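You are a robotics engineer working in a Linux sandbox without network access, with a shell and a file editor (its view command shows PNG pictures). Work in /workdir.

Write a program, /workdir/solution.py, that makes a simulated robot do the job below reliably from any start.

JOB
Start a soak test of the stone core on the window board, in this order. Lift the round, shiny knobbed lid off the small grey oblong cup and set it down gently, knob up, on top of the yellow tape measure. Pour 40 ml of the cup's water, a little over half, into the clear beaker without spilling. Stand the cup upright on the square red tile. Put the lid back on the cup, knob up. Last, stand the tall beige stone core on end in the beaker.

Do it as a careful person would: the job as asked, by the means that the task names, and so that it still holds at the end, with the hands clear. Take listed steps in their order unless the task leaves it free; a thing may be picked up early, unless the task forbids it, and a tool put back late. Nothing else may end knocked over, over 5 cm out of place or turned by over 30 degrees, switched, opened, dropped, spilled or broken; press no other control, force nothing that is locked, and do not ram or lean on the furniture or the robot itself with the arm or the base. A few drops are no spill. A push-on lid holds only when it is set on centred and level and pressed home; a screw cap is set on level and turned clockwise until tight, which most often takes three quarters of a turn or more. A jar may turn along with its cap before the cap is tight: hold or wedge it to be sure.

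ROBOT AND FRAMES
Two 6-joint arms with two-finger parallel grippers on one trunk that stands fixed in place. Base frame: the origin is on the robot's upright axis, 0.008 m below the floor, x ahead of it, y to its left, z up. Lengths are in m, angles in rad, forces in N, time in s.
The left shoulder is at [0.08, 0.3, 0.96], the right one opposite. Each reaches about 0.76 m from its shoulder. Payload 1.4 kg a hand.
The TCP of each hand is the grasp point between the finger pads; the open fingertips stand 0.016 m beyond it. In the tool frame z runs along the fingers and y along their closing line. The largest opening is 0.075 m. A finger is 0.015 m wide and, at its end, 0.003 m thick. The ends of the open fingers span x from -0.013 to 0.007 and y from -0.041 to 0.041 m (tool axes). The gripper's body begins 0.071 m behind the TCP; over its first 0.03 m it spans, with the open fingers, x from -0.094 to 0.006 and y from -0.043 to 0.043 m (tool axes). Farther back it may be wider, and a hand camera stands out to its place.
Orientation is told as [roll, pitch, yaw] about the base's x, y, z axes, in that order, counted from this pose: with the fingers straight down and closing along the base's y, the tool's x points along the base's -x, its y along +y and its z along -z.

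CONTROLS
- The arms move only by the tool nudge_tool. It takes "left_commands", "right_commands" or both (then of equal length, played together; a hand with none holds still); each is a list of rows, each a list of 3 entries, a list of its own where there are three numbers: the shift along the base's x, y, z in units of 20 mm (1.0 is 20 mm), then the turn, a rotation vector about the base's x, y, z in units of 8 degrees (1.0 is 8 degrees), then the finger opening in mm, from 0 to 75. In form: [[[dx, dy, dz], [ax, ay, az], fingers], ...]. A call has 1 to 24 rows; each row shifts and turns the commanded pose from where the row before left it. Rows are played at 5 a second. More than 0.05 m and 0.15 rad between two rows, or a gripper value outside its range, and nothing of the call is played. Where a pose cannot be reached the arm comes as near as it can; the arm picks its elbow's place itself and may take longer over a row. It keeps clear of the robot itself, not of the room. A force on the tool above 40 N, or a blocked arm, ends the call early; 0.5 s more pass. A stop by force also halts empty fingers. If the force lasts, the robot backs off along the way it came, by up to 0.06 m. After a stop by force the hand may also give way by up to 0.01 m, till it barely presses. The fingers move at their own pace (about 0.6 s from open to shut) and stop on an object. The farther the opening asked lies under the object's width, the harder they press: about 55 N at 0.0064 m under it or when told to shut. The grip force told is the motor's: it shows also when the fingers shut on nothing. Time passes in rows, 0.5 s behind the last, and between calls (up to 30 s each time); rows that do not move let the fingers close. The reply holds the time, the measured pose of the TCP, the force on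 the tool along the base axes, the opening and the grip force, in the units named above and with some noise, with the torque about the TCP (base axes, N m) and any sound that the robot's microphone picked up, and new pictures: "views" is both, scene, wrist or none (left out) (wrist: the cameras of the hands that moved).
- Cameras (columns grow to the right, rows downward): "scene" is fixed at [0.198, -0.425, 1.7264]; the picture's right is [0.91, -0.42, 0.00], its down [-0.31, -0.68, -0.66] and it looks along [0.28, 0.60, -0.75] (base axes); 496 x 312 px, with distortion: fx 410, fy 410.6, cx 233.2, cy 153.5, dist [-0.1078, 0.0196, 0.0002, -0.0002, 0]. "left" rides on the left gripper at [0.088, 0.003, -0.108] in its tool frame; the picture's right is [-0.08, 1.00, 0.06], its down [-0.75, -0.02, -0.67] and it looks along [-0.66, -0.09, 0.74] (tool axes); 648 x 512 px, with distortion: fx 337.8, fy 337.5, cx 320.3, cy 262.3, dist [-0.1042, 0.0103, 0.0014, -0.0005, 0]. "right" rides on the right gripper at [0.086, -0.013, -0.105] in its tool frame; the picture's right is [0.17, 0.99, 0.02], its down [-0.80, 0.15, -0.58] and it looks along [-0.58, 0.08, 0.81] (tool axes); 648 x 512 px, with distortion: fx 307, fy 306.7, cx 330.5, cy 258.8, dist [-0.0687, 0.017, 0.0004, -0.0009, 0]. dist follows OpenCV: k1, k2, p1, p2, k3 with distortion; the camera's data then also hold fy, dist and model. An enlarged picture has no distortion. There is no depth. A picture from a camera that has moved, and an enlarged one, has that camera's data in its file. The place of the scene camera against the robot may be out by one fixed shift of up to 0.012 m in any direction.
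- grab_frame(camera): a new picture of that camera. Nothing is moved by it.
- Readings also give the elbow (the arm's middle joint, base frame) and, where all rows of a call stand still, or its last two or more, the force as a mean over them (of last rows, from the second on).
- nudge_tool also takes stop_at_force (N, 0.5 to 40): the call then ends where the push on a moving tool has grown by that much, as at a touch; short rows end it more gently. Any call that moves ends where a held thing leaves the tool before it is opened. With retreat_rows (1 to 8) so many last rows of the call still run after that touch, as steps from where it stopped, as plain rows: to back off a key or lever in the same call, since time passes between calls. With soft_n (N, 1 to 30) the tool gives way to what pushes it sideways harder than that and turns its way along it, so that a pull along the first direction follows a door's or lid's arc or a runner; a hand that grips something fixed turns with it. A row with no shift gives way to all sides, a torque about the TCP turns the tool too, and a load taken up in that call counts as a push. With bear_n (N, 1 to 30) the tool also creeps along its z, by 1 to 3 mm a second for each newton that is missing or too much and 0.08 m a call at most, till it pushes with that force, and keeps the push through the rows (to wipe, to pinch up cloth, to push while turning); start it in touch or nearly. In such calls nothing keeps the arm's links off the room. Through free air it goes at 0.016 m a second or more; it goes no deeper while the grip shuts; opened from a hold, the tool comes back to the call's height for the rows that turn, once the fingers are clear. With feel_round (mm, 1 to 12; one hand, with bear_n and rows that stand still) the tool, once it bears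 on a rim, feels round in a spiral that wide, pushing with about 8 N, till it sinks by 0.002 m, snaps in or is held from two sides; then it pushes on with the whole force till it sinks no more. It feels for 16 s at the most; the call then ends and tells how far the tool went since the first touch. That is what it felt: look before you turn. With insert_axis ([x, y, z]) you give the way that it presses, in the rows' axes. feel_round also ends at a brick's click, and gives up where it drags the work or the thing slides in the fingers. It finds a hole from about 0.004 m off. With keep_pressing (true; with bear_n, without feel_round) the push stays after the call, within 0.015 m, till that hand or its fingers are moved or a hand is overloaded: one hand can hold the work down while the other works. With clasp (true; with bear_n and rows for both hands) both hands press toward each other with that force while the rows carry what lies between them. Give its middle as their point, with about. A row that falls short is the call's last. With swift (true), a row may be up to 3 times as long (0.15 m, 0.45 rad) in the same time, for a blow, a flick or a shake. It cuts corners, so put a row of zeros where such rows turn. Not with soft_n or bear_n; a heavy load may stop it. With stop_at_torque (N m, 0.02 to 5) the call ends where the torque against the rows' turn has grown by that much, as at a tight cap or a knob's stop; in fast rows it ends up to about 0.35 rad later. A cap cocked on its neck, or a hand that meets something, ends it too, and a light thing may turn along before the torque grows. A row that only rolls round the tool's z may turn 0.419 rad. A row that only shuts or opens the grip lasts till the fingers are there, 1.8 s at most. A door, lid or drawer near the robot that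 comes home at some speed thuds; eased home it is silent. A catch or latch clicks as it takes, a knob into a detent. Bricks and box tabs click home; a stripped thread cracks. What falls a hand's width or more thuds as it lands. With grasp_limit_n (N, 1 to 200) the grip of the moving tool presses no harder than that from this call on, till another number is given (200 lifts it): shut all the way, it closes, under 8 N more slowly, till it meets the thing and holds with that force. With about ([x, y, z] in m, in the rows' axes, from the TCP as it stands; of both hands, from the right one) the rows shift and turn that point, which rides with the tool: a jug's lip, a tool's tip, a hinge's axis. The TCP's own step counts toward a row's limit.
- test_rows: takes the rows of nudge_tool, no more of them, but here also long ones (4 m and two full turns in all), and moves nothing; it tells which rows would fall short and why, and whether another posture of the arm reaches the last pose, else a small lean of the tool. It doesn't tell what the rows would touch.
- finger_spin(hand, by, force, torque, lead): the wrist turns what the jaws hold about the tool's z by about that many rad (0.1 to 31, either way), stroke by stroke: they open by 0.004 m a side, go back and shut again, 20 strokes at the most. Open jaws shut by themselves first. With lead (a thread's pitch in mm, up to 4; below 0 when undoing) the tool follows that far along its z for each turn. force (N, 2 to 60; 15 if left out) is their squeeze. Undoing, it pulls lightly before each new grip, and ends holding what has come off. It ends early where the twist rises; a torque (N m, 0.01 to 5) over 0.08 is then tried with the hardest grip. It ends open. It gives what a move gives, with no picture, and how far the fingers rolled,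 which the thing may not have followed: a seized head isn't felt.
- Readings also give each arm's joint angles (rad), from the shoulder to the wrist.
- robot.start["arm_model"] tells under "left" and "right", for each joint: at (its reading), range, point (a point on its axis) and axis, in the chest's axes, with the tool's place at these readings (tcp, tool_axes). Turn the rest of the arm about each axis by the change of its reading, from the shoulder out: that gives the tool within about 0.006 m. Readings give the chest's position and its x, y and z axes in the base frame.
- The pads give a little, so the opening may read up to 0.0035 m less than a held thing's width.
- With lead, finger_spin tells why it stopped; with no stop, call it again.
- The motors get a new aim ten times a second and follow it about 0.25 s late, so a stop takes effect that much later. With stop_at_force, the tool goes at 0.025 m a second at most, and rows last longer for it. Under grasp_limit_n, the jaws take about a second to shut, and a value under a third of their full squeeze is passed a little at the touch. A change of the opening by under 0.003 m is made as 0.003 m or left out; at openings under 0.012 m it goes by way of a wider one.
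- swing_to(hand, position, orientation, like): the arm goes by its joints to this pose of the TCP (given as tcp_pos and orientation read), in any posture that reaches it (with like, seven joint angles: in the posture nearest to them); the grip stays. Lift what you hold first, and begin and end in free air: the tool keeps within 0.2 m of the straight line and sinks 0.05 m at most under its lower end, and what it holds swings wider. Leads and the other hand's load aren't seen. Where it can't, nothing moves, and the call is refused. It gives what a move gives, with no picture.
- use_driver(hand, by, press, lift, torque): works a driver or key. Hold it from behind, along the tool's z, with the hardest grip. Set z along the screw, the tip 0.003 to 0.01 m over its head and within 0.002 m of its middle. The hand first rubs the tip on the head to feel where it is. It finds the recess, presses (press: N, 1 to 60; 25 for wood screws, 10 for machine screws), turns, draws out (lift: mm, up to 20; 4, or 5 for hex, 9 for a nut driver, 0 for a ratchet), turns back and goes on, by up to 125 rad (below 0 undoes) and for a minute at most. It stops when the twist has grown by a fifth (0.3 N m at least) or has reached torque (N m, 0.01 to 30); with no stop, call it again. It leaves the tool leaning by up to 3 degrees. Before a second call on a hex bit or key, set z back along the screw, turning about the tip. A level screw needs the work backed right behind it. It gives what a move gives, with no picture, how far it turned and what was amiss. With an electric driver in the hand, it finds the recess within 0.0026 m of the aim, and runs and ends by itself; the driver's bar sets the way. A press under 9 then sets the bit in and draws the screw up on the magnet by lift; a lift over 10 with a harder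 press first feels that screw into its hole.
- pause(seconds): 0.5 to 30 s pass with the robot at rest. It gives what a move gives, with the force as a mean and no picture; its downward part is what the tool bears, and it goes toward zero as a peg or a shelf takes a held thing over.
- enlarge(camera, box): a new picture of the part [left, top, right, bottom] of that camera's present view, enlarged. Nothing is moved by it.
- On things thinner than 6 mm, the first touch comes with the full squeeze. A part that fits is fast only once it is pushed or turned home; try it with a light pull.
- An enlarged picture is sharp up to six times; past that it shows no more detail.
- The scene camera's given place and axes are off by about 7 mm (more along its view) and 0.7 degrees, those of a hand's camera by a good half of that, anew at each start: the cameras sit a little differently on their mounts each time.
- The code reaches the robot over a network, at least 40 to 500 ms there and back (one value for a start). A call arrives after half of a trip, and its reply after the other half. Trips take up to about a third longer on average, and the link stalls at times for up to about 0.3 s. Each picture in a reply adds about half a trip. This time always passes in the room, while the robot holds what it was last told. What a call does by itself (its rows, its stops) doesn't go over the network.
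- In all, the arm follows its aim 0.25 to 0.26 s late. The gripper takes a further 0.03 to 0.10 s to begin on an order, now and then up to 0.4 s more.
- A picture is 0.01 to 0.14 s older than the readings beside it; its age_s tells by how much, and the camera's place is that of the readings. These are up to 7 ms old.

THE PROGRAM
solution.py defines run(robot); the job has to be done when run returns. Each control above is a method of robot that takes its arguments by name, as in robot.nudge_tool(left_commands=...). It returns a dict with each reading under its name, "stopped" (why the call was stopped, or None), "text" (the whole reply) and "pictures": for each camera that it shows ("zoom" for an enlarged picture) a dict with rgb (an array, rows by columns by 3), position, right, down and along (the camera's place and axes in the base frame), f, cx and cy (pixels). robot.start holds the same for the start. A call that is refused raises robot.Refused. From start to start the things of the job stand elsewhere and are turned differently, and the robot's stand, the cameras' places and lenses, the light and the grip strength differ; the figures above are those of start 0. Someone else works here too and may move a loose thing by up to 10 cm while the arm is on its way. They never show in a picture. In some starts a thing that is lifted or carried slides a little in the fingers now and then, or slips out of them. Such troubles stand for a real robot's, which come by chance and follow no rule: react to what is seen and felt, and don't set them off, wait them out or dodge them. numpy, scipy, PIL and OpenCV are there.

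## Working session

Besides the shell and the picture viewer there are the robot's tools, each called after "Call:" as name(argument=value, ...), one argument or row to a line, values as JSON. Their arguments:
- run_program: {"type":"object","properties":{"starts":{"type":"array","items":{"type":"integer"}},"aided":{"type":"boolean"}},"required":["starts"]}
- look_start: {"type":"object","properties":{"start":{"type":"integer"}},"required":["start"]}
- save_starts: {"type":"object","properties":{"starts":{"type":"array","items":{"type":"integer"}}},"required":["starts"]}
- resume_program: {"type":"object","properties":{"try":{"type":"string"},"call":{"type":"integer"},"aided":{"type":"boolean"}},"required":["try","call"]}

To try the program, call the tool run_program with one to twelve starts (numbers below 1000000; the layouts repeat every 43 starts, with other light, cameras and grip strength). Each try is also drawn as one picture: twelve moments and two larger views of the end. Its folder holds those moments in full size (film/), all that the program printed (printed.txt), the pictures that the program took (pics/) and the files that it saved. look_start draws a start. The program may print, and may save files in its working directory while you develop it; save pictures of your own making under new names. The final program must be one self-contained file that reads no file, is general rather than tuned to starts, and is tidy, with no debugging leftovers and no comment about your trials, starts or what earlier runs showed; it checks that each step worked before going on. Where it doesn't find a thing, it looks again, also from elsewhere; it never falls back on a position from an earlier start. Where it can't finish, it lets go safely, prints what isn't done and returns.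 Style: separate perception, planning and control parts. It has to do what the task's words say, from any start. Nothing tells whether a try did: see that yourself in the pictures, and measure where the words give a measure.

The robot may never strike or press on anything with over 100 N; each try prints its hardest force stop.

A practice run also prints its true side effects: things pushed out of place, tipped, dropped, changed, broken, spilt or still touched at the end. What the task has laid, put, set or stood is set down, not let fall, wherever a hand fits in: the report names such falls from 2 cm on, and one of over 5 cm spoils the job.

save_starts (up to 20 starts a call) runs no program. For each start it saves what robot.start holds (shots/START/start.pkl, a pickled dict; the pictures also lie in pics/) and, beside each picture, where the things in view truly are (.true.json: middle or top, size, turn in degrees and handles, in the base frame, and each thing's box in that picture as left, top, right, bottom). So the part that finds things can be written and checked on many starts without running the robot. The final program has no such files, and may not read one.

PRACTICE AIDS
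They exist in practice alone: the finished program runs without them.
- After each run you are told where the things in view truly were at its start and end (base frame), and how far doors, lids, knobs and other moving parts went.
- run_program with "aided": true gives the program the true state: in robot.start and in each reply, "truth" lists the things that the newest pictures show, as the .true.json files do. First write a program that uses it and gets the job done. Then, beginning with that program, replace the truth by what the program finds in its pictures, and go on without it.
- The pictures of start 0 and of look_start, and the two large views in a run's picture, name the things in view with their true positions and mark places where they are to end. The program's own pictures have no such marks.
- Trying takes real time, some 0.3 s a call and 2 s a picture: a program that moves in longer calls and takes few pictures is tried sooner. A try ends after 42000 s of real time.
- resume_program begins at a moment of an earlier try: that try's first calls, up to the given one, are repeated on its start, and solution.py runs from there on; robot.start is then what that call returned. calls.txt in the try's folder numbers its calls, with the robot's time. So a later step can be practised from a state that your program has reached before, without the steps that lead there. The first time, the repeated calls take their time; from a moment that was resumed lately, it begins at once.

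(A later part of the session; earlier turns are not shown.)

```bash
cd /workdir && cat src/00_head* src/20_robot* src/25_things* src/40_finding*
```

```text
"""Start a soak test: lid aside, 40 ml into the beaker, cup on the tile, lid back, core in.

The parts, in order: geometry, models of the robot and the things, perception, planning,
control, and the job itself. Lengths are in m, angles in rad, poses are 4 x 4 matrices.
"""
from contextlib import contextmanager, suppress
from copy import copy
from dataclasses import dataclass, field, replace
from functools import cached_property, lru_cache, partial
from itertools import combinations, product, zip_longest

import cv2
import numpy as np
from numpy.linalg import inv, norm
from scipy.optimize import brentq
from scipy.signal import find_peaks
from scipy.spatial import ConvexHull
from scipy.spatial.transform import Rotation

DEG = np.pi / 180
ML = 1e-6
DOSE = 40 * ML
UP = np.array([0.0, 0.0, 1.0])


class Trouble(Exception):
    """A step did not work."""


class BadGrip(Trouble):
    """A hand can't do its task with the grip that it has."""


class NoPlan(Trouble):
    """As things seem to stand, no hand can do a task."""


class NoOutlook(Trouble):
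    """A hand can't go where its camera would show a thing."""
# ======================================================================================
# Model of the robot
# ======================================================================================

JOINTS = [0, 1, 3, 4, 5, 6]
FINGERS_DOWN = np.diag([-1.0, 1.0, -1.0])
WIDE_OPEN = 0.075

# One finger in the tool frame, with y counted outward from its pad.
FINGER = np.array([
    [0.007, 0, 0.016], [0.007, 0.004, 0.016], [-0.008, 0, 0.016], [-0.008, 0.004, 0.016],
    [0.007, 0, -0.071], [0.007, 0.025, -0.071], [0.007, 0.025, -0.053],
    [-0.088, 0, -0.071], [-0.088, 0.025, -0.071]])
PALM = box((-0.094, 0.006), (-0.047, 0.047), (-0.102, -0.071))
MOTOR = box((-0.074, -0.014), (-0.03, 0.03), (-0.16, -0.1))
CAMERA = box((-0.014, 0, 0.014), (-0.014, 0.014), (-0.03, -0.015, 0))
ARM_RADIUS = 0.04
# The outer end of the swivel's motor, from the swivel: x along its axis, y along the wrist's.
KNUCKLE = box([-0.1], (-0.03, 0.03), (-0.035, 0.035))
DECK = box((-0.3, 0.16), (-0.45, 0.45), (0, 0.9))
# The room that the left arm takes up at rest.
AT_REST = np.r_[box((-0.06, 0.04), (0.2, 0.3), (0.9, 1.35)),
                box((0.15, 0.3), (0.39, 0.53), (0.9, 1.35))]
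# The edges of a finger that the hand's camera sees, as chains of points.
FINGER_EDGES = [[[0.0061, 0.0009, 0.0147], [0.0056, 0.0029, 0.015], [0.0061, 0.0075, -0.0128],
                 [0.0066, 0.0237, -0.0531]],
                [[-0.0171, 0.0002, 0.0029], [-0.0511, 0.0025, -0.0347]]]


def aimed(pitch, heading, roll=0.0):
    """Tool rotations: the fingers swung up from straight down toward a heading, and rolled."""
    return about(2, heading) @ about(1, -np.asarray(pitch)) @ FINGERS_DOWN @ about(2, roll)


def both_fingers(points, opening):
    """Points of one finger, on each of the two fingers."""
    return [(np.asarray(points) + [0, opening / 2, 0]) * [1, side, 1] for side in (1, -1)]


@lru_cache(16)
def hand_solids(opening):
    """The hand's parts in the tool frame."""
    return [Solid(part) for part in both_fingers(FINGER, opening) + [PALM, MOTOR]]


@dataclass
class Posture:
    """What an arm's motors tell at one moment, its load (kg), and the way each joint last went."""
    tool: np.ndarray
    joints: np.ndarray
    opening: float = WIDE_OPEN
    load: float = 0.0
    way: np.ndarray = field(default_factory=lambda: np.zeros(6))


class Linkage:
    """The kinematics of one arm. Joint angles are counted alike for both arms."""

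    MASSES = np.array([1.4, 1.0, 0.85, 0.6])

    def __init__(self, start, side):
        model = start["arm_model"][side]
        mirror = -1 if side == "left" else 1
        ranges = np.array(model["range"])[JOINTS].T - [0, 0, 0, 0, np.pi / 2, 0]
        self.limits = np.sort(ranges * [mirror, 1, 1, 1, mirror, mirror], axis=0)
        foot, shoulder, elbow, wrist, swivel, roll = np.array(model["point"])[JOINTS]
        axes, tcp = np.array(model["tool_axes"]), np.array(model["tcp"])
        self.base = np.r_[foot[:2], shoulder[2]] + start["chest position"]
        self.tilt = np.eye(3)
        self.offset = norm((shoulder - foot)[:2])
        self.upper, self.fore = norm(elbow - shoulder), norm(wrist - elbow)
        self.straight = model["at"][3] - np.arccos(
            (elbow - shoulder) @ (wrist - elbow) / self.upper / self.fore)
        self.neck = norm(np.cross(swivel - wrist, model["axis"][5]))
        self.swivel = np.array([axes[0] @ (roll - tcp), 0, axes[2] @ (swivel - tcp)])

    def forward(self, joints):
        """The tool's pose, the places of shoulder, elbow, wrist and swivel, the joints' axes."""
        q = np.moveaxis(joints, -1, 0)
        yaw = self.tilt @ about(2, q[0])
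        neck = yaw @ about(1, q[1] + q[2] + q[3])
        tool = neck @ about(0, q[4]) @ about(2, q[5])
        shoulder = self.base + self.offset * yaw[..., 0]
        elbow = shoulder + self.upper * (yaw @ about(1, q[1]))[..., 2]
        wrist = elbow + self.fore * (yaw @ about(1, q[1] + q[2] - self.straight))[..., 2]
        swivel = wrist + self.neck * neck[..., 2]
        axes = [yaw[..., 2], yaw[..., 1], yaw[..., 1], yaw[..., 1], neck[..., 0], tool[..., 2]]
        return (pose(swivel - tool @ self.swivel, tool),
                np.stack([shoulder, elbow, wrist, swivel], -2), np.stack(axes, -2))

    def inverse(self, tool):
        """Joint angles for tool poses, and the angle left to the nearest limit or full stretch."""
        swivel = (apply(tool, self.swivel) - self.base) @ self.tilt
        yaw = bearing(swivel)
        local = about(2, -yaw) @ self.tilt.T @ tool[..., :3, :3]
        neck = np.arctan2(local[..., 0, 2], local[..., 2, 2]) % (2 * np.pi)
        out = norm(swivel[..., :2], axis=-1) - self.offset - self.neck * np.sin(neck)
        up = swivel[..., 2] - self.neck * np.cos(neck)
        cosine = (out**2 + up**2 - self.upper**2 - self.fore**2) / (2 * self.upper * self.fore)
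        bend = np.arccos(np.clip(cosine, -1, 1))
        shoulder = np.arctan2(out, up) - np.arctan2(
            self.fore * np.sin(bend), self.upper + self.fore * np.cos(bend))
        elbow = bend + self.straight
        joints = np.stack([yaw, shoulder, elbow, neck - shoulder - elbow,
                           -np.arcsin(np.clip(local[..., 1, 2], -1, 1)),
                           np.arctan2(local[..., 1, 0], local[..., 1, 1])], -1)
        spare = np.minimum(joints - self.limits[0], self.limits[1] - joints)
        spare[..., 4] -= 0.2
        return joints, np.minimum(spare.min(-1), (bend - 0.3) / 2 - np.maximum(cosine - 1, 0))

    def torques(self, joints, load, masses=MASSES):
        """The torque of gravity on each joint, from the links' masses and a load (kg)."""
        tool, places, axes = self.forward(joints)
        shoulder, elbow, wrist, swivel = np.moveaxis(places, -2, 0)
        centres = np.stack([(shoulder + elbow) / 2, (elbow + wrist) / 2, swivel,
                            apply(tool, PALM.mean(0)), tool[..., :3, 3]], -2)
        pivots = np.array([0, 0, 1, 2, 3, 3])
        borne = 9.81 * np.r_[masses, load] * (np.arange(5) >= pivots[:, None])
        levers = borne @ centres - borne.sum(1)[:, None] * places[..., pivots, :]
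        return (np.cross(levers, -UP) * axes).sum(-1)


class ArmErrors:
    """How an arm and its camera truly stand against their readings.

    The values: six joint offsets, a shift and a tilt of the arm's base, and the step that
    corrects the camera's place in the tool frame.
    """

    OFFSETS, SHIFT, TILT, MOUNT = slice(0, 6), slice(6, 9), slice(9, 11), slice(11, 17)
    SPREAD = np.array([0.01] * 3 + [0.05] * 3 + [0.008] * 3 + [0.003, 0.02]
                      + [0.0005] * 3 + [0.005] * 3)
    DRIFT = np.array([0.0004] * 3 + [0.001] * 3 + [0] * 11)
    # The gears' give (rad for each N m), and their play toward gravity and against the last move.
    GIVE = np.array([0, 0.00065, 0.0012, 0.0046, 0.0046, 0.0046])
    PLAY = np.array([0, 0, 0, 0, 0.0028, 0])
    BACKLASH = np.array([0.0024, 0, 0, 0, 0.0006, 0.0006])

    def __init__(self, linkage):
        self.nominal = linkage
        self.values, self.covariance = np.zeros(len(self.SPREAD)), np.diag(self.SPREAD**2)

    @property
    def linkage(self):
        """The arm's kinematics, from where its base truly stands."""
        linkage = copy(self.nominal)
        linkage.base = linkage.base + self.values[self.SHIFT]
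        linkage.tilt = turn([*self.values[self.TILT], 0])
        linkage.limits = np.clip(linkage.limits + self.values[self.OFFSETS], *linkage.limits)
        return linkage

    def offsets(self, joints, load, way):
        """The true joint angles less their readings."""
        torques = self.nominal.torques(joints, load)
        return (self.values[self.OFFSETS] + self.GIVE * torques
                + self.PLAY * np.tanh(torques / 0.05) - self.BACKLASH * way)

    def true_tool(self, posture):
        """Where the tool truly is."""
        offsets = self.offsets(posture.joints, posture.load, posture.way)
        return self.linkage.forward(posture.joints + offsets)[0]

    def correct(self, camera, posture):
        """The true poses of the hand's camera and of the tool."""
        tool, mount = self.true_tool(posture), inv(posture.tool) @ camera
        return tool @ nudged(np.eye(4), self.values[self.MOUNT]) @ mount, tool
# ======================================================================================
# Models of the things
# ======================================================================================

def ring(height, half_length, half_width=None, radius=None, count=40):
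    """A level circle, or a level oblong with round corners."""
    half_width, radius = half_width or half_length, radius or half_length
    angles = (np.arange(count) + 0.5) * 2 * np.pi / count
    outward = np.c_[np.cos(angles), np.sin(angles)]
    corners = np.sign(outward) * [half_length - radius, half_width - radius]
    return np.c_[corners + radius * outward / np.cos(np.pi / count), np.full(count, height)]


def edge_points(edges, spacing):
    """Points, tangents and shades along groups of straight edges, each (begins, ends, shade).

    The shade is 1 if an edge is lighter on its right, -1 if on its left, 0 if that isn't known.
    """
    begins, ends = (np.vstack([group[k] for group in edges]) for k in (0, 1))
    shades = np.concatenate([np.full(len(group[0]), group[2]) for group in edges])
    lengths = norm(ends - begins, axis=1)
    run = np.cumsum(lengths)
    places = np.arange(spacing / 2, lengths.sum(), spacing)
    edge = np.searchsorted(run, places)
    tangents = (ends - begins)[edge] / lengths[edge, None]
    return ends[edge] - (run[edge] - places)[:, None] * tangents, tangents, shades[edge]


class Shape:
    """A thing's form, with the origin in the middle of its foot and x along its length.

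    Each convex part is a stack of rings (mm). Lines are rings that show from above besides the
    parts' contours, each with its shade: 1 if it is lighter outside. Marks are the rings that
    the thing is first spotted by. The bulk is the room that it takes, if more than its parts.
    """

    def __init__(self, parts, lines, marks, bulk=None, size=1.0):
        self.parts, self.lines, self.marks, self.bulk, self.size = parts, lines, marks, bulk, size
        self.meshes = [self.rings(part) for part in parts]
        self.hulls = [self.rings(part, 12).reshape(-1, 3) for part in bulk or parts]
        self.corners = np.vstack(self.hulls)
        self.skin = skin(self.corners, 0.03)
        self.height = self.corners[:, 2].max()
        self.round = len(marks[0]) == 2

    def rings(self, rows, count=40):
        return np.array([ring(*np.multiply(row, self.size / 1000), count=count) for row in rows])

    def scaled(self, size):
        return Shape(self.parts, self.lines, self.marks, self.bulk, size)

    def outline(self, eye):
        """Points, tangents and shades of the edges that show from the eye."""
        edges = [(*pair, 0) for mesh in self.meshes for pair in self._contour(mesh, eye)]
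        edges += [(line, np.roll(line, -1, 0), shade)
                  for line, shade in zip(self.rings(self.lines), self.lines.values())
                  if eye[2] > line[0, 2]]
        return edge_points(edges, 0.0025)

    @staticmethod
    def _contour(mesh, eye):
        beside = np.roll(mesh, -1, 1)
        normals = np.cross((beside - mesh)[1:], np.diff(mesh, axis=0))
        facing = (normals * (eye - mesh[1:])).sum(-1) > 0
        bands = np.vstack([eye[2] < mesh[0, :, 2], facing, eye[2] > mesh[-1, :, 2]])
        level, rising = bands[1:] != bands[:-1], facing != np.roll(facing, 1, 1)
        return (mesh[level], beside[level]), (mesh[:-1][rising], mesh[1:][rising])


LID = Shape([[(0.3, 33.7), (4, 34), (6.5, 28), (8.5, 6)], [(9, 4), (17, 4)],
             [(17.4, 5), (19.5, 9.4), (25, 9.4), (27, 6)]], {(4.2, 33.7): -1}, [(4, 34)])
KNOB = Shape(LID.parts[1:], {}, LID.marks)
CUP = Shape([[(0, 39.3, 19.3, 5), (1.5, 42.7, 22.7, 8.3), (5, 44.2, 24.2, 9.8),
              (73.8, 50, 30, 11), (75, 49.2, 29.2, 10.2)]],
            {(74.7, 47.5, 27.5, 8.5): 1}, [(75, 48.7, 28.7, 10)])
BEAKER = Shape([[(0, 37.4), (89.5, 41)]],
               {(89.5, 37.5): 1, (89.5, 41): -1, (2.6, 35.1): -1}, [(89.5, 39.2), (2.6, 35.1)])
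CORE = Shape([[(0, 27), (2.7, 27.7), (142.5, 27.7), (145, 25.2)]], {}, [(143, 27.3)])
TILE = Shape([[(0, 75, 75, 3), (17, 75, 75, 3), (19.5, 73, 73, 3)]], {}, [(18, 74.5, 74.5, 3)])
TAPE = Shape([[(21.2, 26, 17.1, 4.7), (25.6, 34.6, 25.7, 12.2), (34.3, 38, 29.1, 15.9),
               (39.3, 38, 29.1, 15.9), (48, 34.6, 25.7, 12.2), (52.5, 26, 17.1, 4.7)]],
             {(53.6, 13.7, 13.7, 1): 0}, [(53.6, 13.7, 13.7, 1), (42, 37.5, 28.7, 14)],
             [[(0, 30, 22, 6), (9, 39, 30, 15), (39.3, 38, 29.1, 15.9), (48, 34.6, 25.7, 12.2),
               (52, 26, 17.1, 4.7)]], 1.04)
# The core's pose when it lies along x with its middle over the origin.
FALLEN = pose([-CORE.height / 2, 0, 0.0277], about(1, np.pi / 2))
SEARCHED = Shape([[(0, 80), (90, 80)]], {}, [(0, 80)])
BEAKER_FLOOR = 0.003


@dataclass(eq=False)
class Thing:
    """A thing of the job. While it is missing, its pose is where it was last seen.

    It counts as seen where its outline has the least support. Its mass is in kg. Its poor eyes
    are the camera places from which it didn't show well.
    """
    name: str
    shape: Shape
    least: float
    mass: float = 0.0
    pose: np.ndarray = field(default_factory=pose)
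    missing: bool = True
    poor_eyes: list = field(default_factory=list)

    @property
    def foot(self):
        return self.pose[:3, 3]

    @property
    def top(self):
        return apply(self.pose, self.shape.height * UP)

    @property
    def middle(self):
        return (self.foot + self.top) / 2

    @property
    def lying(self):
        return self.shape is CORE and lean(self.pose) > 45 * DEG

    @contextmanager
    def supposed(self, frame):
        """Let it stand elsewhere for a while, in thought."""
        self.pose, real = frame, self.pose
        try:
            yield
        finally:
            self.pose = real

    def solids(self, frame=None):
        """Its parts, where it stands or at another pose."""
        return [Solid(apply(self.pose if frame is None else frame, hull))
                for hull in self.shape.hulls]


class Hollow:
    """The inside of the cup, in the cup's frame."""

    FLOOR, RIM, SLOPE = 0.003, 0.075, 0.084

    def __init__(self):
        self.rim = self.waterline(self.RIM)
        self.mouth = Solid(np.r_[self.rim - 0.01 * UP, self.rim + 0.01 * UP])

    def waterline(self, level):
        inward = (self.RIM - level) * self.SLOPE
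        return ring(level, 0.0475 - inward, 0.0275 - inward, 0.0085 - inward / 5)

    def volume(self, level, up=UP):
        """The volume under a level, which is counted along the direction that is up."""
        rings = np.array([self.waterline(self.FLOOR), self.rim])
        begins, ends = np.r_[rings, rings], np.r_[rings[::-1], np.roll(rings, 1, 1)]
        first, second = begins @ up - level, ends @ up - level
        cut = first * second < 0
        shares = first[cut] / (first - second)[cut]
        wet = np.r_[rings[rings @ up < level], begins[cut] + shares[:, None] * (ends - begins)[cut]]
        return ConvexHull(wet, qhull_options="QJ").volume if len(wet) else 0.0

    def tilt_for(self, volume, side, head):
        """The tilt toward a side at which so much water stands that high over the lip."""
        def surplus(tilt):
            up = (about(1, tilt) @ about(2, -side))[2]
            return volume - self.volume((self.rim @ up).min() + head, up)

        return brentq(surplus, 25 * DEG, 88 * DEG, xtol=1e-4)

    def shows(self, eye, points):
        """Whether points in it show through its mouth."""
        rise = np.maximum(eye[..., 2:], self.RIM + 1e-3) - points[..., 2:]
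        crossings = points + (eye - points) * (self.RIM - points[..., 2:]) / rise
        return self.mouth.distance(crossings) < -0.002


HOLLOW = Hollow()
# ======================================================================================
# Perception: finding the things
# ======================================================================================

def stencil(mark, yaw):
    """The grain of a turned ring, to lay over the overhead grain."""
    corners = mark @ about(2, yaw).T
    points, tangents, _ = edge_points([(corners, np.roll(corners, -1, 0), 0)], 0.0005)
    half = int(abs(corners[:, :2]).max() / COARSE.step) + 3
    columns, rows = np.round(points[:, :2] / COARSE.step).astype(int).T + half
    directions = doubled(tangents).mean(0) - doubled(tangents)
    image = np.zeros((2 * half + 1, 2 * half + 1, 2), np.float32)
    np.add.at(image, (rows, columns), directions / len(points))
    return cv2.GaussianBlur(image, (0, 0), 0.6)


def spot(shape, views, foot, area, count):
    """The likeliest poses of an upright shape with its foot at a height, by its marks."""
    yaws = [0] if shape.round else np.arange(0, 180, 7.5) * DEG
    scores = np.zeros((len(yaws), *area.shape), np.float32)
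    for mark in shape.rings(shape.marks):
        edges = cv2.split(overhead_grain(views, foot + mark[0, 2]))
        for score, yaw in zip(scores, yaws):
            for image, kernel in zip(edges, cv2.split(stencil(mark, yaw))):
                score += cv2.filter2D(image, -1, kernel, borderType=cv2.BORDER_CONSTANT)
    best = scores.max(0)
    rows, columns = np.nonzero(area & (best == cv2.dilate(best, np.ones((9, 9)))))
    return [pose(COARSE.places(np.array([columns[k], rows[k]]), foot),
                 about(2, yaws[scores[:, rows[k], columns[k]].argmax()]))
            for k in np.argsort(-best[rows, columns])[:count]]


def spot_fallen(view, places, count):
    """The likeliest poses of the core on its side, over one of the places."""
    def best(frames):
        usual = frames.mean(0)
        points, tangents, _ = (each[::3] for each in CORE.outline(apply(inv(usual), view.eye)))
        across = doubled(view.normals(apply(usual, points), tangents @ usual[:3, :3].T))
        pixels = view.project(apply(frames, points))
        scores = ((sample(edges, pixels) * across).sum(2) * view.lens.frames(pixels)).mean(1)
        return Fit(frames[scores.argmax()], score=scores.max())

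    edges = grain(view.tones, 3)
    fits = [best(pose(some, about(2, yaw * DEG)) @ FALLEN)
            for some in np.array_split(places, 8) for yaw in range(-90, 90, 9)]
    return [fit.pose for fit in sorted(fits, key=lambda fit: fit.score)[-count:]]


def gauge(view, cup):
    """The water in the upright cup by the highest waterline in a view, and how clear that is."""
    freedoms = np.diag([0.001, 0.001, 0.001, 0.002, 0.002, 0.01])
    frame = OutlineFitter(cup.shape.outline, [view], freedoms).refine(cup.pose).pose
    levels, scores = np.arange(HOLLOW.FLOOR + 0.001, 0.6 * HOLLOW.RIM, 0.0002), []
    for level in levels:
        corners = HOLLOW.waterline(level)
        points, tangents, shades = edge_points([(corners, np.roll(corners, -1, 0), -1)], 0.001)
        seen = HOLLOW.shows(apply(inv(frame), view.eye), points) & view.sees(apply(frame, points))
        scores.append(0)
        if seen.sum() >= 15:
            outline = apply(frame, points[seen]), tangents[seen] @ frame[:3, :3].T, shades[seen]
            probe = EdgeProbe(view, outline, 4)
            telling = probe.slopes(cup.foot, np.eye(6)[[2]])[:, 0]**2
            scores[-1] = np.average(probe.nearest(np.zeros(seen.sum()), 1.2)[1], weights=telling)
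    peaks = find_peaks(scores, height=max(0.2, 0.6 * max(scores)), prominence=0.05)[0]
    return (HOLLOW.volume(levels[peaks[-1]]), scores[peaks[-1]]) if len(peaks) else (0.0, 0.0)


def slides(view, shape, grip, count):
    """The likeliest poses of a shape that has slid far between the fingers."""
    def score(frame):
        points, tangents, _ = shape.outline(apply(inv(frame), view.eye))
        points, tangents = apply(frame, points), tangents @ frame[:3, :3].T
        return len(points) and np.mean(
            sample(edges, view.project(points)[None]) * doubled(view.normals(points, tangents)))

    edges, up = grain(view.tones, 4), grip[:3, 2]
    ahead, down, tilt = grid(np.arange(-0.018, 0.019, 0.006), np.arange(-0.012, 0.029, 0.004),
                             np.arange(-24, 25, 4) * DEG)
    moved = shifted(grip, np.outer(ahead, np.cross([0, 1, 0], up)) - np.outer(down, up))
    return sorted(pose(rotation=about(1, tilt)) @ moved, key=score)[-count:]


def seat(view, thing, grip):
    """A held thing's pose in the tool frame: as it was, unless a view shows that it slid.

    None if it doesn't show near there.
    """
    view, shape = view.carried_to(np.eye(4)), thing.shape
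    freedoms = np.diag([0.004, 0.0005, 0.004, 0.015, 0.06, 0.015])
    freedoms[3:, :3] = np.cross(freedoms[3:, 3:], grip[:3, 3])
    fitter = OutlineFitter(shape.outline, [view], freedoms)
    fit = fitter.fit(grip)
    if fit.merit < 0.4:
        far = max(map(fitter.fit, slides(view, shape, grip, 8)), key=lambda each: each.merit)
        fit = far if far.merit > fit.merit + 0.13 else fit
    if fit.merit < (0.15 if shape is LID else 0.25):
        return None
    # An edge is easily taken for its neighbour: the less clear a fit, the more it has to gain.
    unmoved = OutlineFitter(shape.outline, [view], freedoms / 15).refine(grip)
    return fit.pose if unmoved.merit < fit.merit**2 else grip


class Scene:
    """The things on the board, kept up to date from every view."""

    def __init__(self, board):
        self.board = board
        self.tile = Thing("tile", TILE, 0.85)
        self.core = Thing("core", CORE, 0.7, mass=0.68)
        self.tape = Thing("tape measure", TAPE, 0.64)
        self.beaker = Thing("beaker", BEAKER, 0.48)
        self.lid = Thing("lid", LID, 0.6, mass=0.09)
        self.cup = Thing("cup", CUP, 0.55, mass=0.16)
        self.things = [self.lid, self.cup, self.tape, self.core, self.beaker, self.tile]

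    def screens(self, *ignored):
        """What may hide a thing."""
        return [solid for thing in self.things
                if not (thing.missing or thing in ignored or thing is self.beaker)
                for solid in thing.solids()]

    def obstacles(self, *ignored):
        """What a hand has to keep clear of. A missing thing may stand anywhere near its place."""
        frame, tall = self.board.frame, (-0.4, 0.9)
        left = max(apply(inv(frame) @ thing.pose, thing.shape.corners)[:, 1].max()
                   for thing in self.things)
        board = box((-0.005, 0.5), (0, 1.4), (-0.4, 0))
        window = box((BOARD_DEPTH, 0.6), (0, 1.4), tall)
        reveal = np.r_[box([0.06], (-0.7, 0.03), tall), box([0.3], (-0.7, 0.14), tall)]
        clutter = box((0.02, 0.3), (left + 0.005, 1.4), (0, 0.27))
        solids = [Solid(apply(frame, part)) for part in (board, window, reveal, clutter)]
        for thing in self.things:
            if thing.missing:
                around = np.r_[ring(0, 0.13, count=12), ring(thing.shape.height, 0.13, count=12)]
                solids.append(Solid(thing.foot + around))
            elif thing not in ignored:
                solids += thing.solids()
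        return solids

    def discover(self, views):
        """Find all things in views from all round, and the size of the tape measure."""
        for thing in [self.beaker, *self.things, *self.things]:
            if thing.missing:
                self.find(thing, views)
        fits = {}
        for self.tape.shape in map(TAPE.scaled, np.arange(0.94, 1.13, 0.015)):
            fits[self.tape.shape] = self._fitter(self.tape, views).refine(self._grounded(self.tape))
        self.tape.shape = max(fits, key=lambda shape: fits[shape].score)
        self.tape.pose = fits[self.tape.shape].pose

    def find(self, thing, views):
        """Look for a thing all over the board; tell whether it was found."""
        fitter = self._fitter(thing, views)
        if thing is not self.core and not self.beaker.missing:
            # The beaker's edges mustn't pass for those of something behind it.
            fitter.screens += self.beaker.solids()
        area = self.board.covers(COARSE.plane(self.board.height), 0.005)
        fits = [fitter.refine(frame) for foot in self._footings(thing)
                for frame in spot(thing.shape, views, foot, area, 3)]
        fits = [fit for fit in fits if fit.shown > 0.5 and fit.support > thing.least]
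        if thing is self.lid:
            knob = self._fitter(replace(thing, shape=KNOB), views)
            fits = [fit for fit in fits if knob.refine(fit.pose).support > 0.45]
        if thing is self.core and not fits:
            fits = self._fallen_cores(views)
        if fits:
            thing.pose, thing.missing = max(fits, key=lambda fit: fit.score).pose, False
        return bool(fits)

    def _fallen_cores(self, views):
        places = Chart(0.007).plane(self.board.height)
        frames = spot_fallen(views[-1], places[self.board.covers(places)], 12)
        fits = map(self._fitter(replace(self.core, pose=FALLEN), views).fit, frames)
        return [fit for fit in fits if fit.shown > 0.5 and fit.support > 0.8]

    def update(self, view, held=None):
        """Learn from a new view; gives the things that it showed."""
        self.board.align(view, self.screens())
        seen = [thing for thing in self.things if thing is not held and self.check(thing, view)]
        off = self.lid.foot - self.tape.top
        if not self.lid.missing and self.lid is not held and abs(off[2]) < 0.002:
            # The tape measure hardly shows under the lid, which marks its place instead.
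            self.tape.pose = shifted(self.tape.pose, off * (norm(off) > 0.025))
            self.tape.missing = False
        return seen

    def check(self, thing, view):
        """Follow a thing in a view; tell whether it was seen."""
        if thing.missing:
            return self.find(thing, [view])
        fit = self._fitter(thing, [view]).fit(self._grounded(thing))
        # A far or low view tells little about how far off a thing stands.
        sight = thing.foot - view.eye
        doubt = 1 - min(0.5 * sight[2] / (sight @ sight), 1, key=abs)**2
        away = about(2, bearing(sight))[:, 0]
        frame = shifted(fit.pose, doubt * away * (away @ (thing.foot - fit.pose[:3, 3])))
        in_place = norm(frame[:3, 3] - thing.foot) < 0.007
        least = thing.least - in_place * (0.12 + doubt * max(thing.least - 0.5, 0))
        if fit.shown > (0.3 if in_place else 0.5) and fit.support > least:
            if fit.shown > 0.36:
                thing.pose = frame
            return True
        thing.missing = fit.shown > 0.5
        return thing.missing and self.find(thing, [view])

    def _fitter(self, thing, views):
        turns = thing.lying or not thing.shape.round
        freedoms = np.diag([0.005, 0.005, 0.0003, 0, 0, 0.08 * turns])
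        return OutlineFitter(thing.shape.outline, views, freedoms, self.screens(thing))

    def _footings(self, thing):
        """The heights at which a thing may stand."""
        tile, cup = TILE.height, CUP.height
        rises = {self.lid: [cup, self.tape.shape.height, tile + cup, 0, tile],
                 self.cup: [0, tile], self.core: [0, BEAKER_FLOOR]}
        return self.board.height + np.array(rises.get(thing, [0]))

    def _grounded(self, thing):
        """A thing's pose, set upright on the nearest footing, or laid level on the board."""
        if thing.lying:
            along = about(2, bearing(thing.top - thing.foot))
            return pose([*thing.middle[:2], self.board.height], along) @ FALLEN
        footings = self._footings(thing)
        foot = footings[abs(footings - thing.foot[2]).argmin()]
        return pose([*thing.foot[:2], foot], about(2, bearing(thing.pose[:3, 0])))
```

```bash
cd /workdir && cat src/70_arm* src/75_hand*
```

```text
# ======================================================================================
# Control: one arm
# ======================================================================================

BRISK, STEADY, SLOW, GENTLE = 0.18, 0.12, 0.06, 0.02
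ROW_TIME = 0.2


class Arm:
    """Moves a hand to true poses, in spite of its soft joints and their friction."""

    # How far each joint sags under a load (rad per N m), and rests short of its command: always
    # (rad), and besides by a share of its sag.
    SOFTNESS = np.array([0.0125] * 3 + [0.1] * 3)
    LAG = np.array([0.004, 0.007, 0.008, 0.006, 0.0055, 0.004])
    DRAG = np.array([0, 0.12, 0.16, 0.05, 0.05, 0])
    LEVERS = np.array([0.2, 0.2, 0.2, 0.15, 0.15, 0.15])

    def __init__(self, robot, side):
        self.robot, self.side = robot, side
        self.errors = ArmErrors(Linkage(robot.start, side))
        self.opening, self.load, self.lost = WIDE_OPEN, 0.0, False
        self.way, self.trim, self.blocks = np.zeros(6), np.zeros(6), []
        self._read(robot.start)
        self.command = self.aim = self.posture.tool
        self.mount = inv(self.posture.tool) @ camera_pose(robot.start["pictures"][side])
        self.view = View(robot.start["pictures"][side], self.errors, self.posture)

    @property
    def tool(self):
        """The tool's true pose."""
        return self.errors.true_tool(self.posture)

    def picture(self):
        """A new view from the hand's camera."""
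        picture = self.robot.grab_frame(camera=self.side)["pictures"][self.side]
        self._note(camera_pose(picture) @ inv(self.mount), self.posture.opening)
        self.view = View(picture, self.errors, self.posture)
        return self.view

    def close_up(self, points):
        """An enlarged view of the part of the last picture that shows some points."""
        pixels = self.view.project(points)
        corners = np.clip([pixels.min(0) - 10, pixels.max(0) + 10], 0, self.view.lens.size - 1)
        reply = self.robot.enlarge(camera=self.side, box=corners.astype(int).ravel().tolist())
        return View(reply["pictures"]["zoom"], self.errors, self.posture)

    def follow(self, path, speed):
        """Move along true tool poses, setting off and arriving softly."""
        path = np.r_[line(self.aim, path[0])[:-1], path]
        joints, steps = self._joints(path), step_between(path[:-1], path[1:])
        effort = np.max([norm(steps[:, :3], axis=1), 0.25 * norm(steps[:, 3:], axis=1),
                         (self.LEVERS * abs(np.diff(joints, axis=0))).max(1)], axis=0)
        run = np.r_[0, np.cumsum(effort + 1e-9)]
        rows = np.arange(int(np.ceil(run[-1] / speed / ROW_TIME)) + 2)
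        pace = np.minimum(np.minimum(rows + 1, len(rows) - rows - 0.5), 3)
        marks = run[-1] * np.cumsum(pace) / pace.sum()
        self._play(np.column_stack([np.interp(marks, run, each) for each in joints.T]))

    def move(self, goal, speed=SLOW):
        """Move straight to a true tool pose."""
        self.follow(goal[None], speed)

    def swing(self, goal):
        """Swing round the arm's base to a true tool pose."""
        self.follow(arc(self.aim, goal, self.errors.linkage.base), BRISK)

    def fold(self, goal):
        """Make the hand narrow and draw it straight in, and only then swing it round to a pose."""
        base = self.errors.linkage.base
        self.set_fingers(0.03)
        if self.aim[0, 3] > goal[0, 3] + 0.08:
            self.move(shifted(self.aim, [-0.04, 0, 0.01]))
        angle = bearing(self.aim[:3, 3] - base) - bearing(goal[:3, 3] - base)
        self.follow(arc(pose(base, about(2, angle)) @ shifted(goal, -base), goal, base), BRISK)

    def settle(self, goal, tolerance, point=(0, 0, 0)):
        """Work a point of the tool to where it belongs at a pose close by."""
        if norm(self.tool[:3, 3] - self.aim[:3, 3]) > 0.014:
            raise Trouble(f"something holds up the {self.side} hand")
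        wanted = self._joints(goal)
        for _ in range(5):
            if norm(apply(self.tool, point) - apply(goal, point)) < tolerance:
                return
            miss = wanted - self._joints(self.tool)
            turning = (miss * self.way < 0) & (abs(miss) > 0.002)
            moved = wanted - self._joints(self.aim)
            self.trim = self.trim + np.where(turning, 0.3, 0.9) * (miss - moved)
            self.way, self.aim = np.where(turning, np.sign(miss), self.way), goal
            self._play([wanted])

    def set_fingers(self, opening, **options):
        """Open or shut the fingers, and wait for them."""
        self.opening = opening
        self._send(self._holding_command()[None], **options)

    def bear(self, load):
        """Take up a load (kg) on the spot, or hand it over."""
        loads = np.linspace(self.load, load, 2 + int(abs(load - self.load) / 0.2))[1:]
        self.load = load
        self._play([self._joints(self.aim)] * len(loads), loads)

    def weigh(self):
        """Work out the load from how far the joints give."""
        joints = self.posture.joints
        given = joints - self.errors.nominal.inverse(self.command)[0] + self.LAG * self.way
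        sag = self._sag(joints) - self.DRAG * abs(self._sag(joints)) * self.way
        self.load = max(given @ sag / (sag @ sag), 0)

    def _sag(self, joints):
        return self.SOFTNESS * self.errors.nominal.torques(joints, 1.0, np.zeros(4))

    def _joints(self, tools):
        return self.errors.linkage.inverse(tools)[0]

    def _read(self, reply):
        rotation = Rotation.from_euler("xyz", reply[self.side + "_orientation"]).as_matrix()
        self._note(pose(reply[self.side + "_tcp_pos"], rotation @ FINGERS_DOWN),
                   reply[self.side + "_opening"])

    def _note(self, tool, opening):
        joints = self.errors.nominal.inverse(tool)[0]
        self.posture = Posture(tool, joints, opening, self.load, self.way)

    def _play(self, joints, loads=()):
        """Go through true joint angles, one set to a row."""
        commands, last = [], self._joints(self.aim)
        for angles, load in zip_longest(joints, loads, fillvalue=self.load):
            self.way = np.clip(self.way + (angles - last) / 0.002, -1, 1)
            self.trim, last = self.trim * np.exp(-norm(angles - last) / 0.3), angles
            sag = load * self._sag(angles)
            commands.append(angles - self.errors.offsets(angles, load, self.way) - sag
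                            + (self.LAG + self.DRAG * abs(sag)) * self.way + self.trim)
        self.aim = self.errors.linkage.forward(last)[0]
        self._send(self.errors.nominal.forward(np.array(commands))[0])

    def _send(self, commands, **options):
        rows = []
        for step in step_between(np.r_[[self.command], commands[:-1]], commands):
            parts = 1 + int(max(norm(step[:3]) / 0.049, norm(step[3:]) / 0.147))
            rows += parts * [[(step[:3] / parts / 0.02).tolist(),
                              (step[3:] / parts / (8 * DEG)).tolist(), 1000 * self.opening]]
        self.command = commands[-1]
        for first in range(0, len(rows), 24):
            reply = self.robot.nudge_tool(
                **{self.side + "_commands": rows[first:first + 24]}, **options)
            self._read(reply)
            self._check(reply)

    def _check(self, reply):
        """If a call was cut short, take up the arm's present pose as its aim."""
        stopped = reply["stopped"]
        if stopped or "out of reach" in reply["text"]:
            self.command = self.posture.tool if stopped else self._holding_command()
            self.aim, self.trim = self.tool, np.zeros(6)
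            self.lost = "left the tool" in (stopped or "")
            if not self.lost:
                self.blocks.append(self.posture.joints)
            raise Trouble(f"the {self.side} arm stopped: {stopped or 'a pose was out of reach'}")

    def _holding_command(self):
        joints = self.posture.joints
        return self.errors.nominal.forward(joints - self.load * self._sag(joints))[0]
# ======================================================================================
# Control: looking, taking, pouring and setting down
# ======================================================================================

def expect(thing, before):
    """Make sure that a thing still stands where it was."""
    if thing.missing or norm(thing.foot - before[:3, 3]) > 0.012:
        raise Trouble(f"the {thing.name} isn't where it was")


class Hand(Arm):
    """An arm at work on the board.

    The grip is the held thing's pose in the tool frame; slid is how far that has changed.
    """

    MOST_SLIDE, CALM_WATER = 0.012, 0.55

    def __init__(self, robot, side):
        super().__init__(robot, side)
        self.scene = self.held = self.grasps = self.grip = None
        self.slid = 0.0

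    def planner(self, laden=True):
        cargo = apply(self.grip, self.held.shape.skin) if self.held and laden else NO_CARGO
        opening = max(self.opening, self.posture.opening)
        return Planner(self, self.scene, self.held, opening, cargo)

    def go(self, goal):
        """Go to a pose round whatever is in the way."""
        if norm(step_between(self.aim, goal)) > 1e-3:
            self.follow(self.planner().route(self.aim, goal), STEADY if self.held else BRISK)

    def look(self):
        """Take a picture and learn from it; gives the things that it showed."""
        view = self.picture()
        self._feel_grip()
        if self.held:
            grip = seat(view, self.held, self.grip)
            if grip is None:
                self.slid += self.MOST_SLIDE
            else:
                self.slid += norm((inv(grip) - inv(self.grip))[:3, 3])
                self.grip = grip
            self.held.pose = view.tool @ self.grip
        return self.scene.update(view, self.held)

    def _feel_grip(self):
        thing = self.held
        if thing and (self.lost or self.posture.opening < self.grasps.width - 0.012):
            thing.pose, thing.missing = self.tool @ self.grip, True
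            thing.foot[2] = self.scene.board.height
            self.held, self.load, self.lost = None, 0.0, False
            raise Trouble(f"the {thing.name} slipped out of the fingers")

    def _expect_firm(self):
        if self.slid >= self.MOST_SLIDE:
            raise BadGrip(f"the {self.held.name} has slid in the fingers")

    def face(self, thing, near, suits=None):
        """Go where the camera shows a thing, close to a pose; suits may rule out camera places."""
        tools = np.r_[[near], viewpoints(self, thing.middle, bool(self.held))]
        camera = self.view.carried_to(np.eye(4))
        cargo = self.held.solids(self.grip) if self.held else []
        points = apply(thing.pose, thing.shape.corners)
        seen, eyes = camera.sees(apply(inv(tools), points), cargo), apply(tools, camera.eye)
        lifted = np.broadcast_to(points + 0.003 * UP, (*seen.shape, 3))
        for solid in self.scene.screens(thing, self.held, self.scene.lid):
            seen &= ~solid.hides(eyes[:, None], lifted)
        shown = seen.mean(1) * (suits(eyes) if suits else 1)
        for eye in thing.poor_eyes:
            shown *= np.where(norm(eyes - eye, axis=1) < 0.05, 0.5, 1)
        self.go(self.planner().outlook(tools, shown, near))

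    def inspect(self, thing, near):
        """Look whether a thing still stands where it is thought to."""
        before = thing.pose
        self.face(thing, near)
        if thing not in self.look():
            thing.missing = True
        expect(thing, before)

    def search(self, thing, points):
        """Look for a missing thing at each of the points, each time from a new place."""
        for point in points:
            if thing.missing:
                thing.poor_eyes.append(self.view.eye)
                with suppress(Trouble):
                    self.face(replace(thing, pose=pose(point), shape=SEARCHED), self.aim)
                    self.look()
        if thing.missing:
            raise (BadGrip if self.held else Trouble)(f"the {thing.name} can't be found")

    def measure_water(self, least=0.0):
        """Look into the standing cup; gives the volume of its water, once that lies calm."""
        cup, low = self.scene.cup, HOLLOW.waterline(0.008)

        def suits(eyes):
            shown = HOLLOW.shows(apply(inv(cup.pose), eyes)[:, None], low).mean(1)
            return np.minimum(shown / 0.35, 1)

        before = cup.pose
        self.face(cup, self.aim, suits)
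        self.look()
        expect(cup, before)
        for _ in range(3):
            volume, clarity = gauge(self.close_up(apply(cup.pose, cup.shape.corners)), cup)
            if clarity > self.CALM_WATER:
                break
            self.robot.pause(seconds=2)
        if volume <= least or clarity < self.CALM_WATER - 0.1 * len(cup.poor_eyes):
            cup.poor_eyes.append(self.view.eye)
            raise Trouble("the water in the cup doesn't show")
        return volume

    def take(self, move):
        """Grasp a thing and lift it."""
        thing, hold, self.grasps = move.thing, move.hold, move.grasps

        def goal():
            return turned_like(thing, hold.frame) @ hold.grasp

        self.opening = self.grasps.opening
        self.go(backed(goal()))
        if thing not in self.look() and not thing.missing:
            self.inspect(thing, self.aim)
            self.go(backed(goal()))
        expect(thing, hold.frame)
        approach = line(backed(goal(), STAND_OFF - 0.015), shifted(goal(), 0.001 * UP))
        if not Planner(self, self.scene, thing, self.opening).allows(approach):
            raise Trouble(f"there is no room for the hand at the {thing.name}")
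        self.follow(approach, SLOW)
        self.look()
        expect(thing, hold.frame)
        self.settle(goal(), 0.0025)
        self.set_fingers(0.0, grasp_limit_n=self.grasps.force)
        if abs(self.posture.opening - self.grasps.width) > 0.005:
            raise Trouble(f"the fingers missed the {thing.name}")
        self.grip = squared(inv(self.tool) @ turned_like(thing, hold.frame), hold.grasp)
        self.held, self.slid, self.lost = thing, 0.0, False
        self._lift(high=move.place.base is not None)

    def _lift(self, high):
        thing, origin = self.held, Place(spot=self.held.pose)
        self.bear(thing.mass)
        self.move(shifted(self.aim, LIFT * UP))
        self.weigh()
        self.look()
        if high and self.slid < self.MOST_SLIDE:
            self._rise()
            self.look()
        if self.slid >= self.MOST_SLIDE:
            self.put(origin)
            raise Trouble(f"the {thing.name} slid in the fingers")

    def _rise(self):
        """Lift the held thing straight up to the height at which it is carried."""
        low = self.scene.beaker.top[2] + 0.02 - (self.aim @ self.grip)[2, 3]
        self._toward(shifted(self.aim, max(low, 0) * UP))

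    def _toward(self, goal):
        """Move straight toward a pose, as far as the arm reaches."""
        path = line(self.aim, goal)
        within_reach = np.cumprod(self.errors.linkage.inverse(path[1:])[1] > 0.03).sum()
        self.follow(path[:1 + within_reach], SLOW)

    def _expect_clear(self, cost, task):
        """Make sure that a task with the held thing can be done."""
        if np.isinf(cost):
            lost_sight = any(thing.missing for thing in self.scene.things)
            raise (Trouble if lost_sight else BadGrip)(f"the hand has no room to {task}")

    def put(self, place):
        """Set the held thing down softly, let go, and make sure that it stands there."""
        thing, base = self.held, place.base
        hold = self.planner(False).hold(place.frames(thing), inv(self.grip)[None], rise=place.rise)
        self._expect_clear(hold.cost, f"set the {thing.name} down")

        def goal(rise):
            return pose(place.point + rise * UP, hold.frame[:3, :3]) @ inv(self.grip)

        if base:
            with suppress(NoOutlook):
                self.inspect(base, goal(place.rise + 0.015))
        self.go(goal(place.rise))
        for rise in (0.105, 0.065, 0.008) if place.inside else (0.007,):
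            before = base and base.pose
            self.move(goal(rise))
            self.look()
            if base:
                expect(base, before)
                self.settle(goal(rise), 0.002, self.grip[:3, 3])
        self.move(goal(-0.003), GENTLE)
        self.let_go()
        self.inspect(thing, self.aim)
        if not place.holds(thing):
            raise Trouble(f"the {thing.name} doesn't stand well in its place")

    def let_go(self):
        """Hand the weight over to what is underneath, open the fingers and draw them back."""
        thing, self.held = self.held, None
        self.bear(0.0)
        thing.pose = self.tool @ self.grip
        self.set_fingers(self.grasps.opening)
        self.move(backed(self.aim))

    def back_off(self):
        """After trouble, get clear of the things nearby."""
        with suppress(Trouble):
            self._feel_grip()
        if self.held:
            self._rise()
        else:
            if not self.opening:
                self.set_fingers(self.grasps.opening)
            self._toward(backed(self.aim))

    def pour(self, water, keep):
        """Tilt the cup over the beaker, so that it keeps only so much of its water.

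        A slow trickle would run down the cup's outside, so the stream is cut off while it's full.
        """
        beaker = self.scene.beaker
        way, cost = self.planner().pour(beaker, inv(self.grip))
        self._expect_clear(cost, "tilt the cup over the beaker")

        def tools(tilts):
            return pouring(beaker, *way, tilts) @ inv(self.grip)

        self.inspect(beaker, tools(0))
        self._expect_firm()
        self.go(tools(0))
        before, tilts = beaker.pose, pouring_tilts(water.left, keep, way[0])
        approach = tools(np.linspace(0, tilts[0], 12))
        try:
            self.follow(approach, STEADY)
            self.look()
            expect(beaker, before)
            self._expect_firm()
            self.settle(tools(tilts[0]), 0.004)
            water.left = None
            self._play(self._joints(tools(tilts[1:])))
        finally:
            if self.held and not self.lost:
                nearest = norm(step_between(self.aim, approach), axis=1).argmin()
                self.follow(approach[nearest::-1], STEADY)
```

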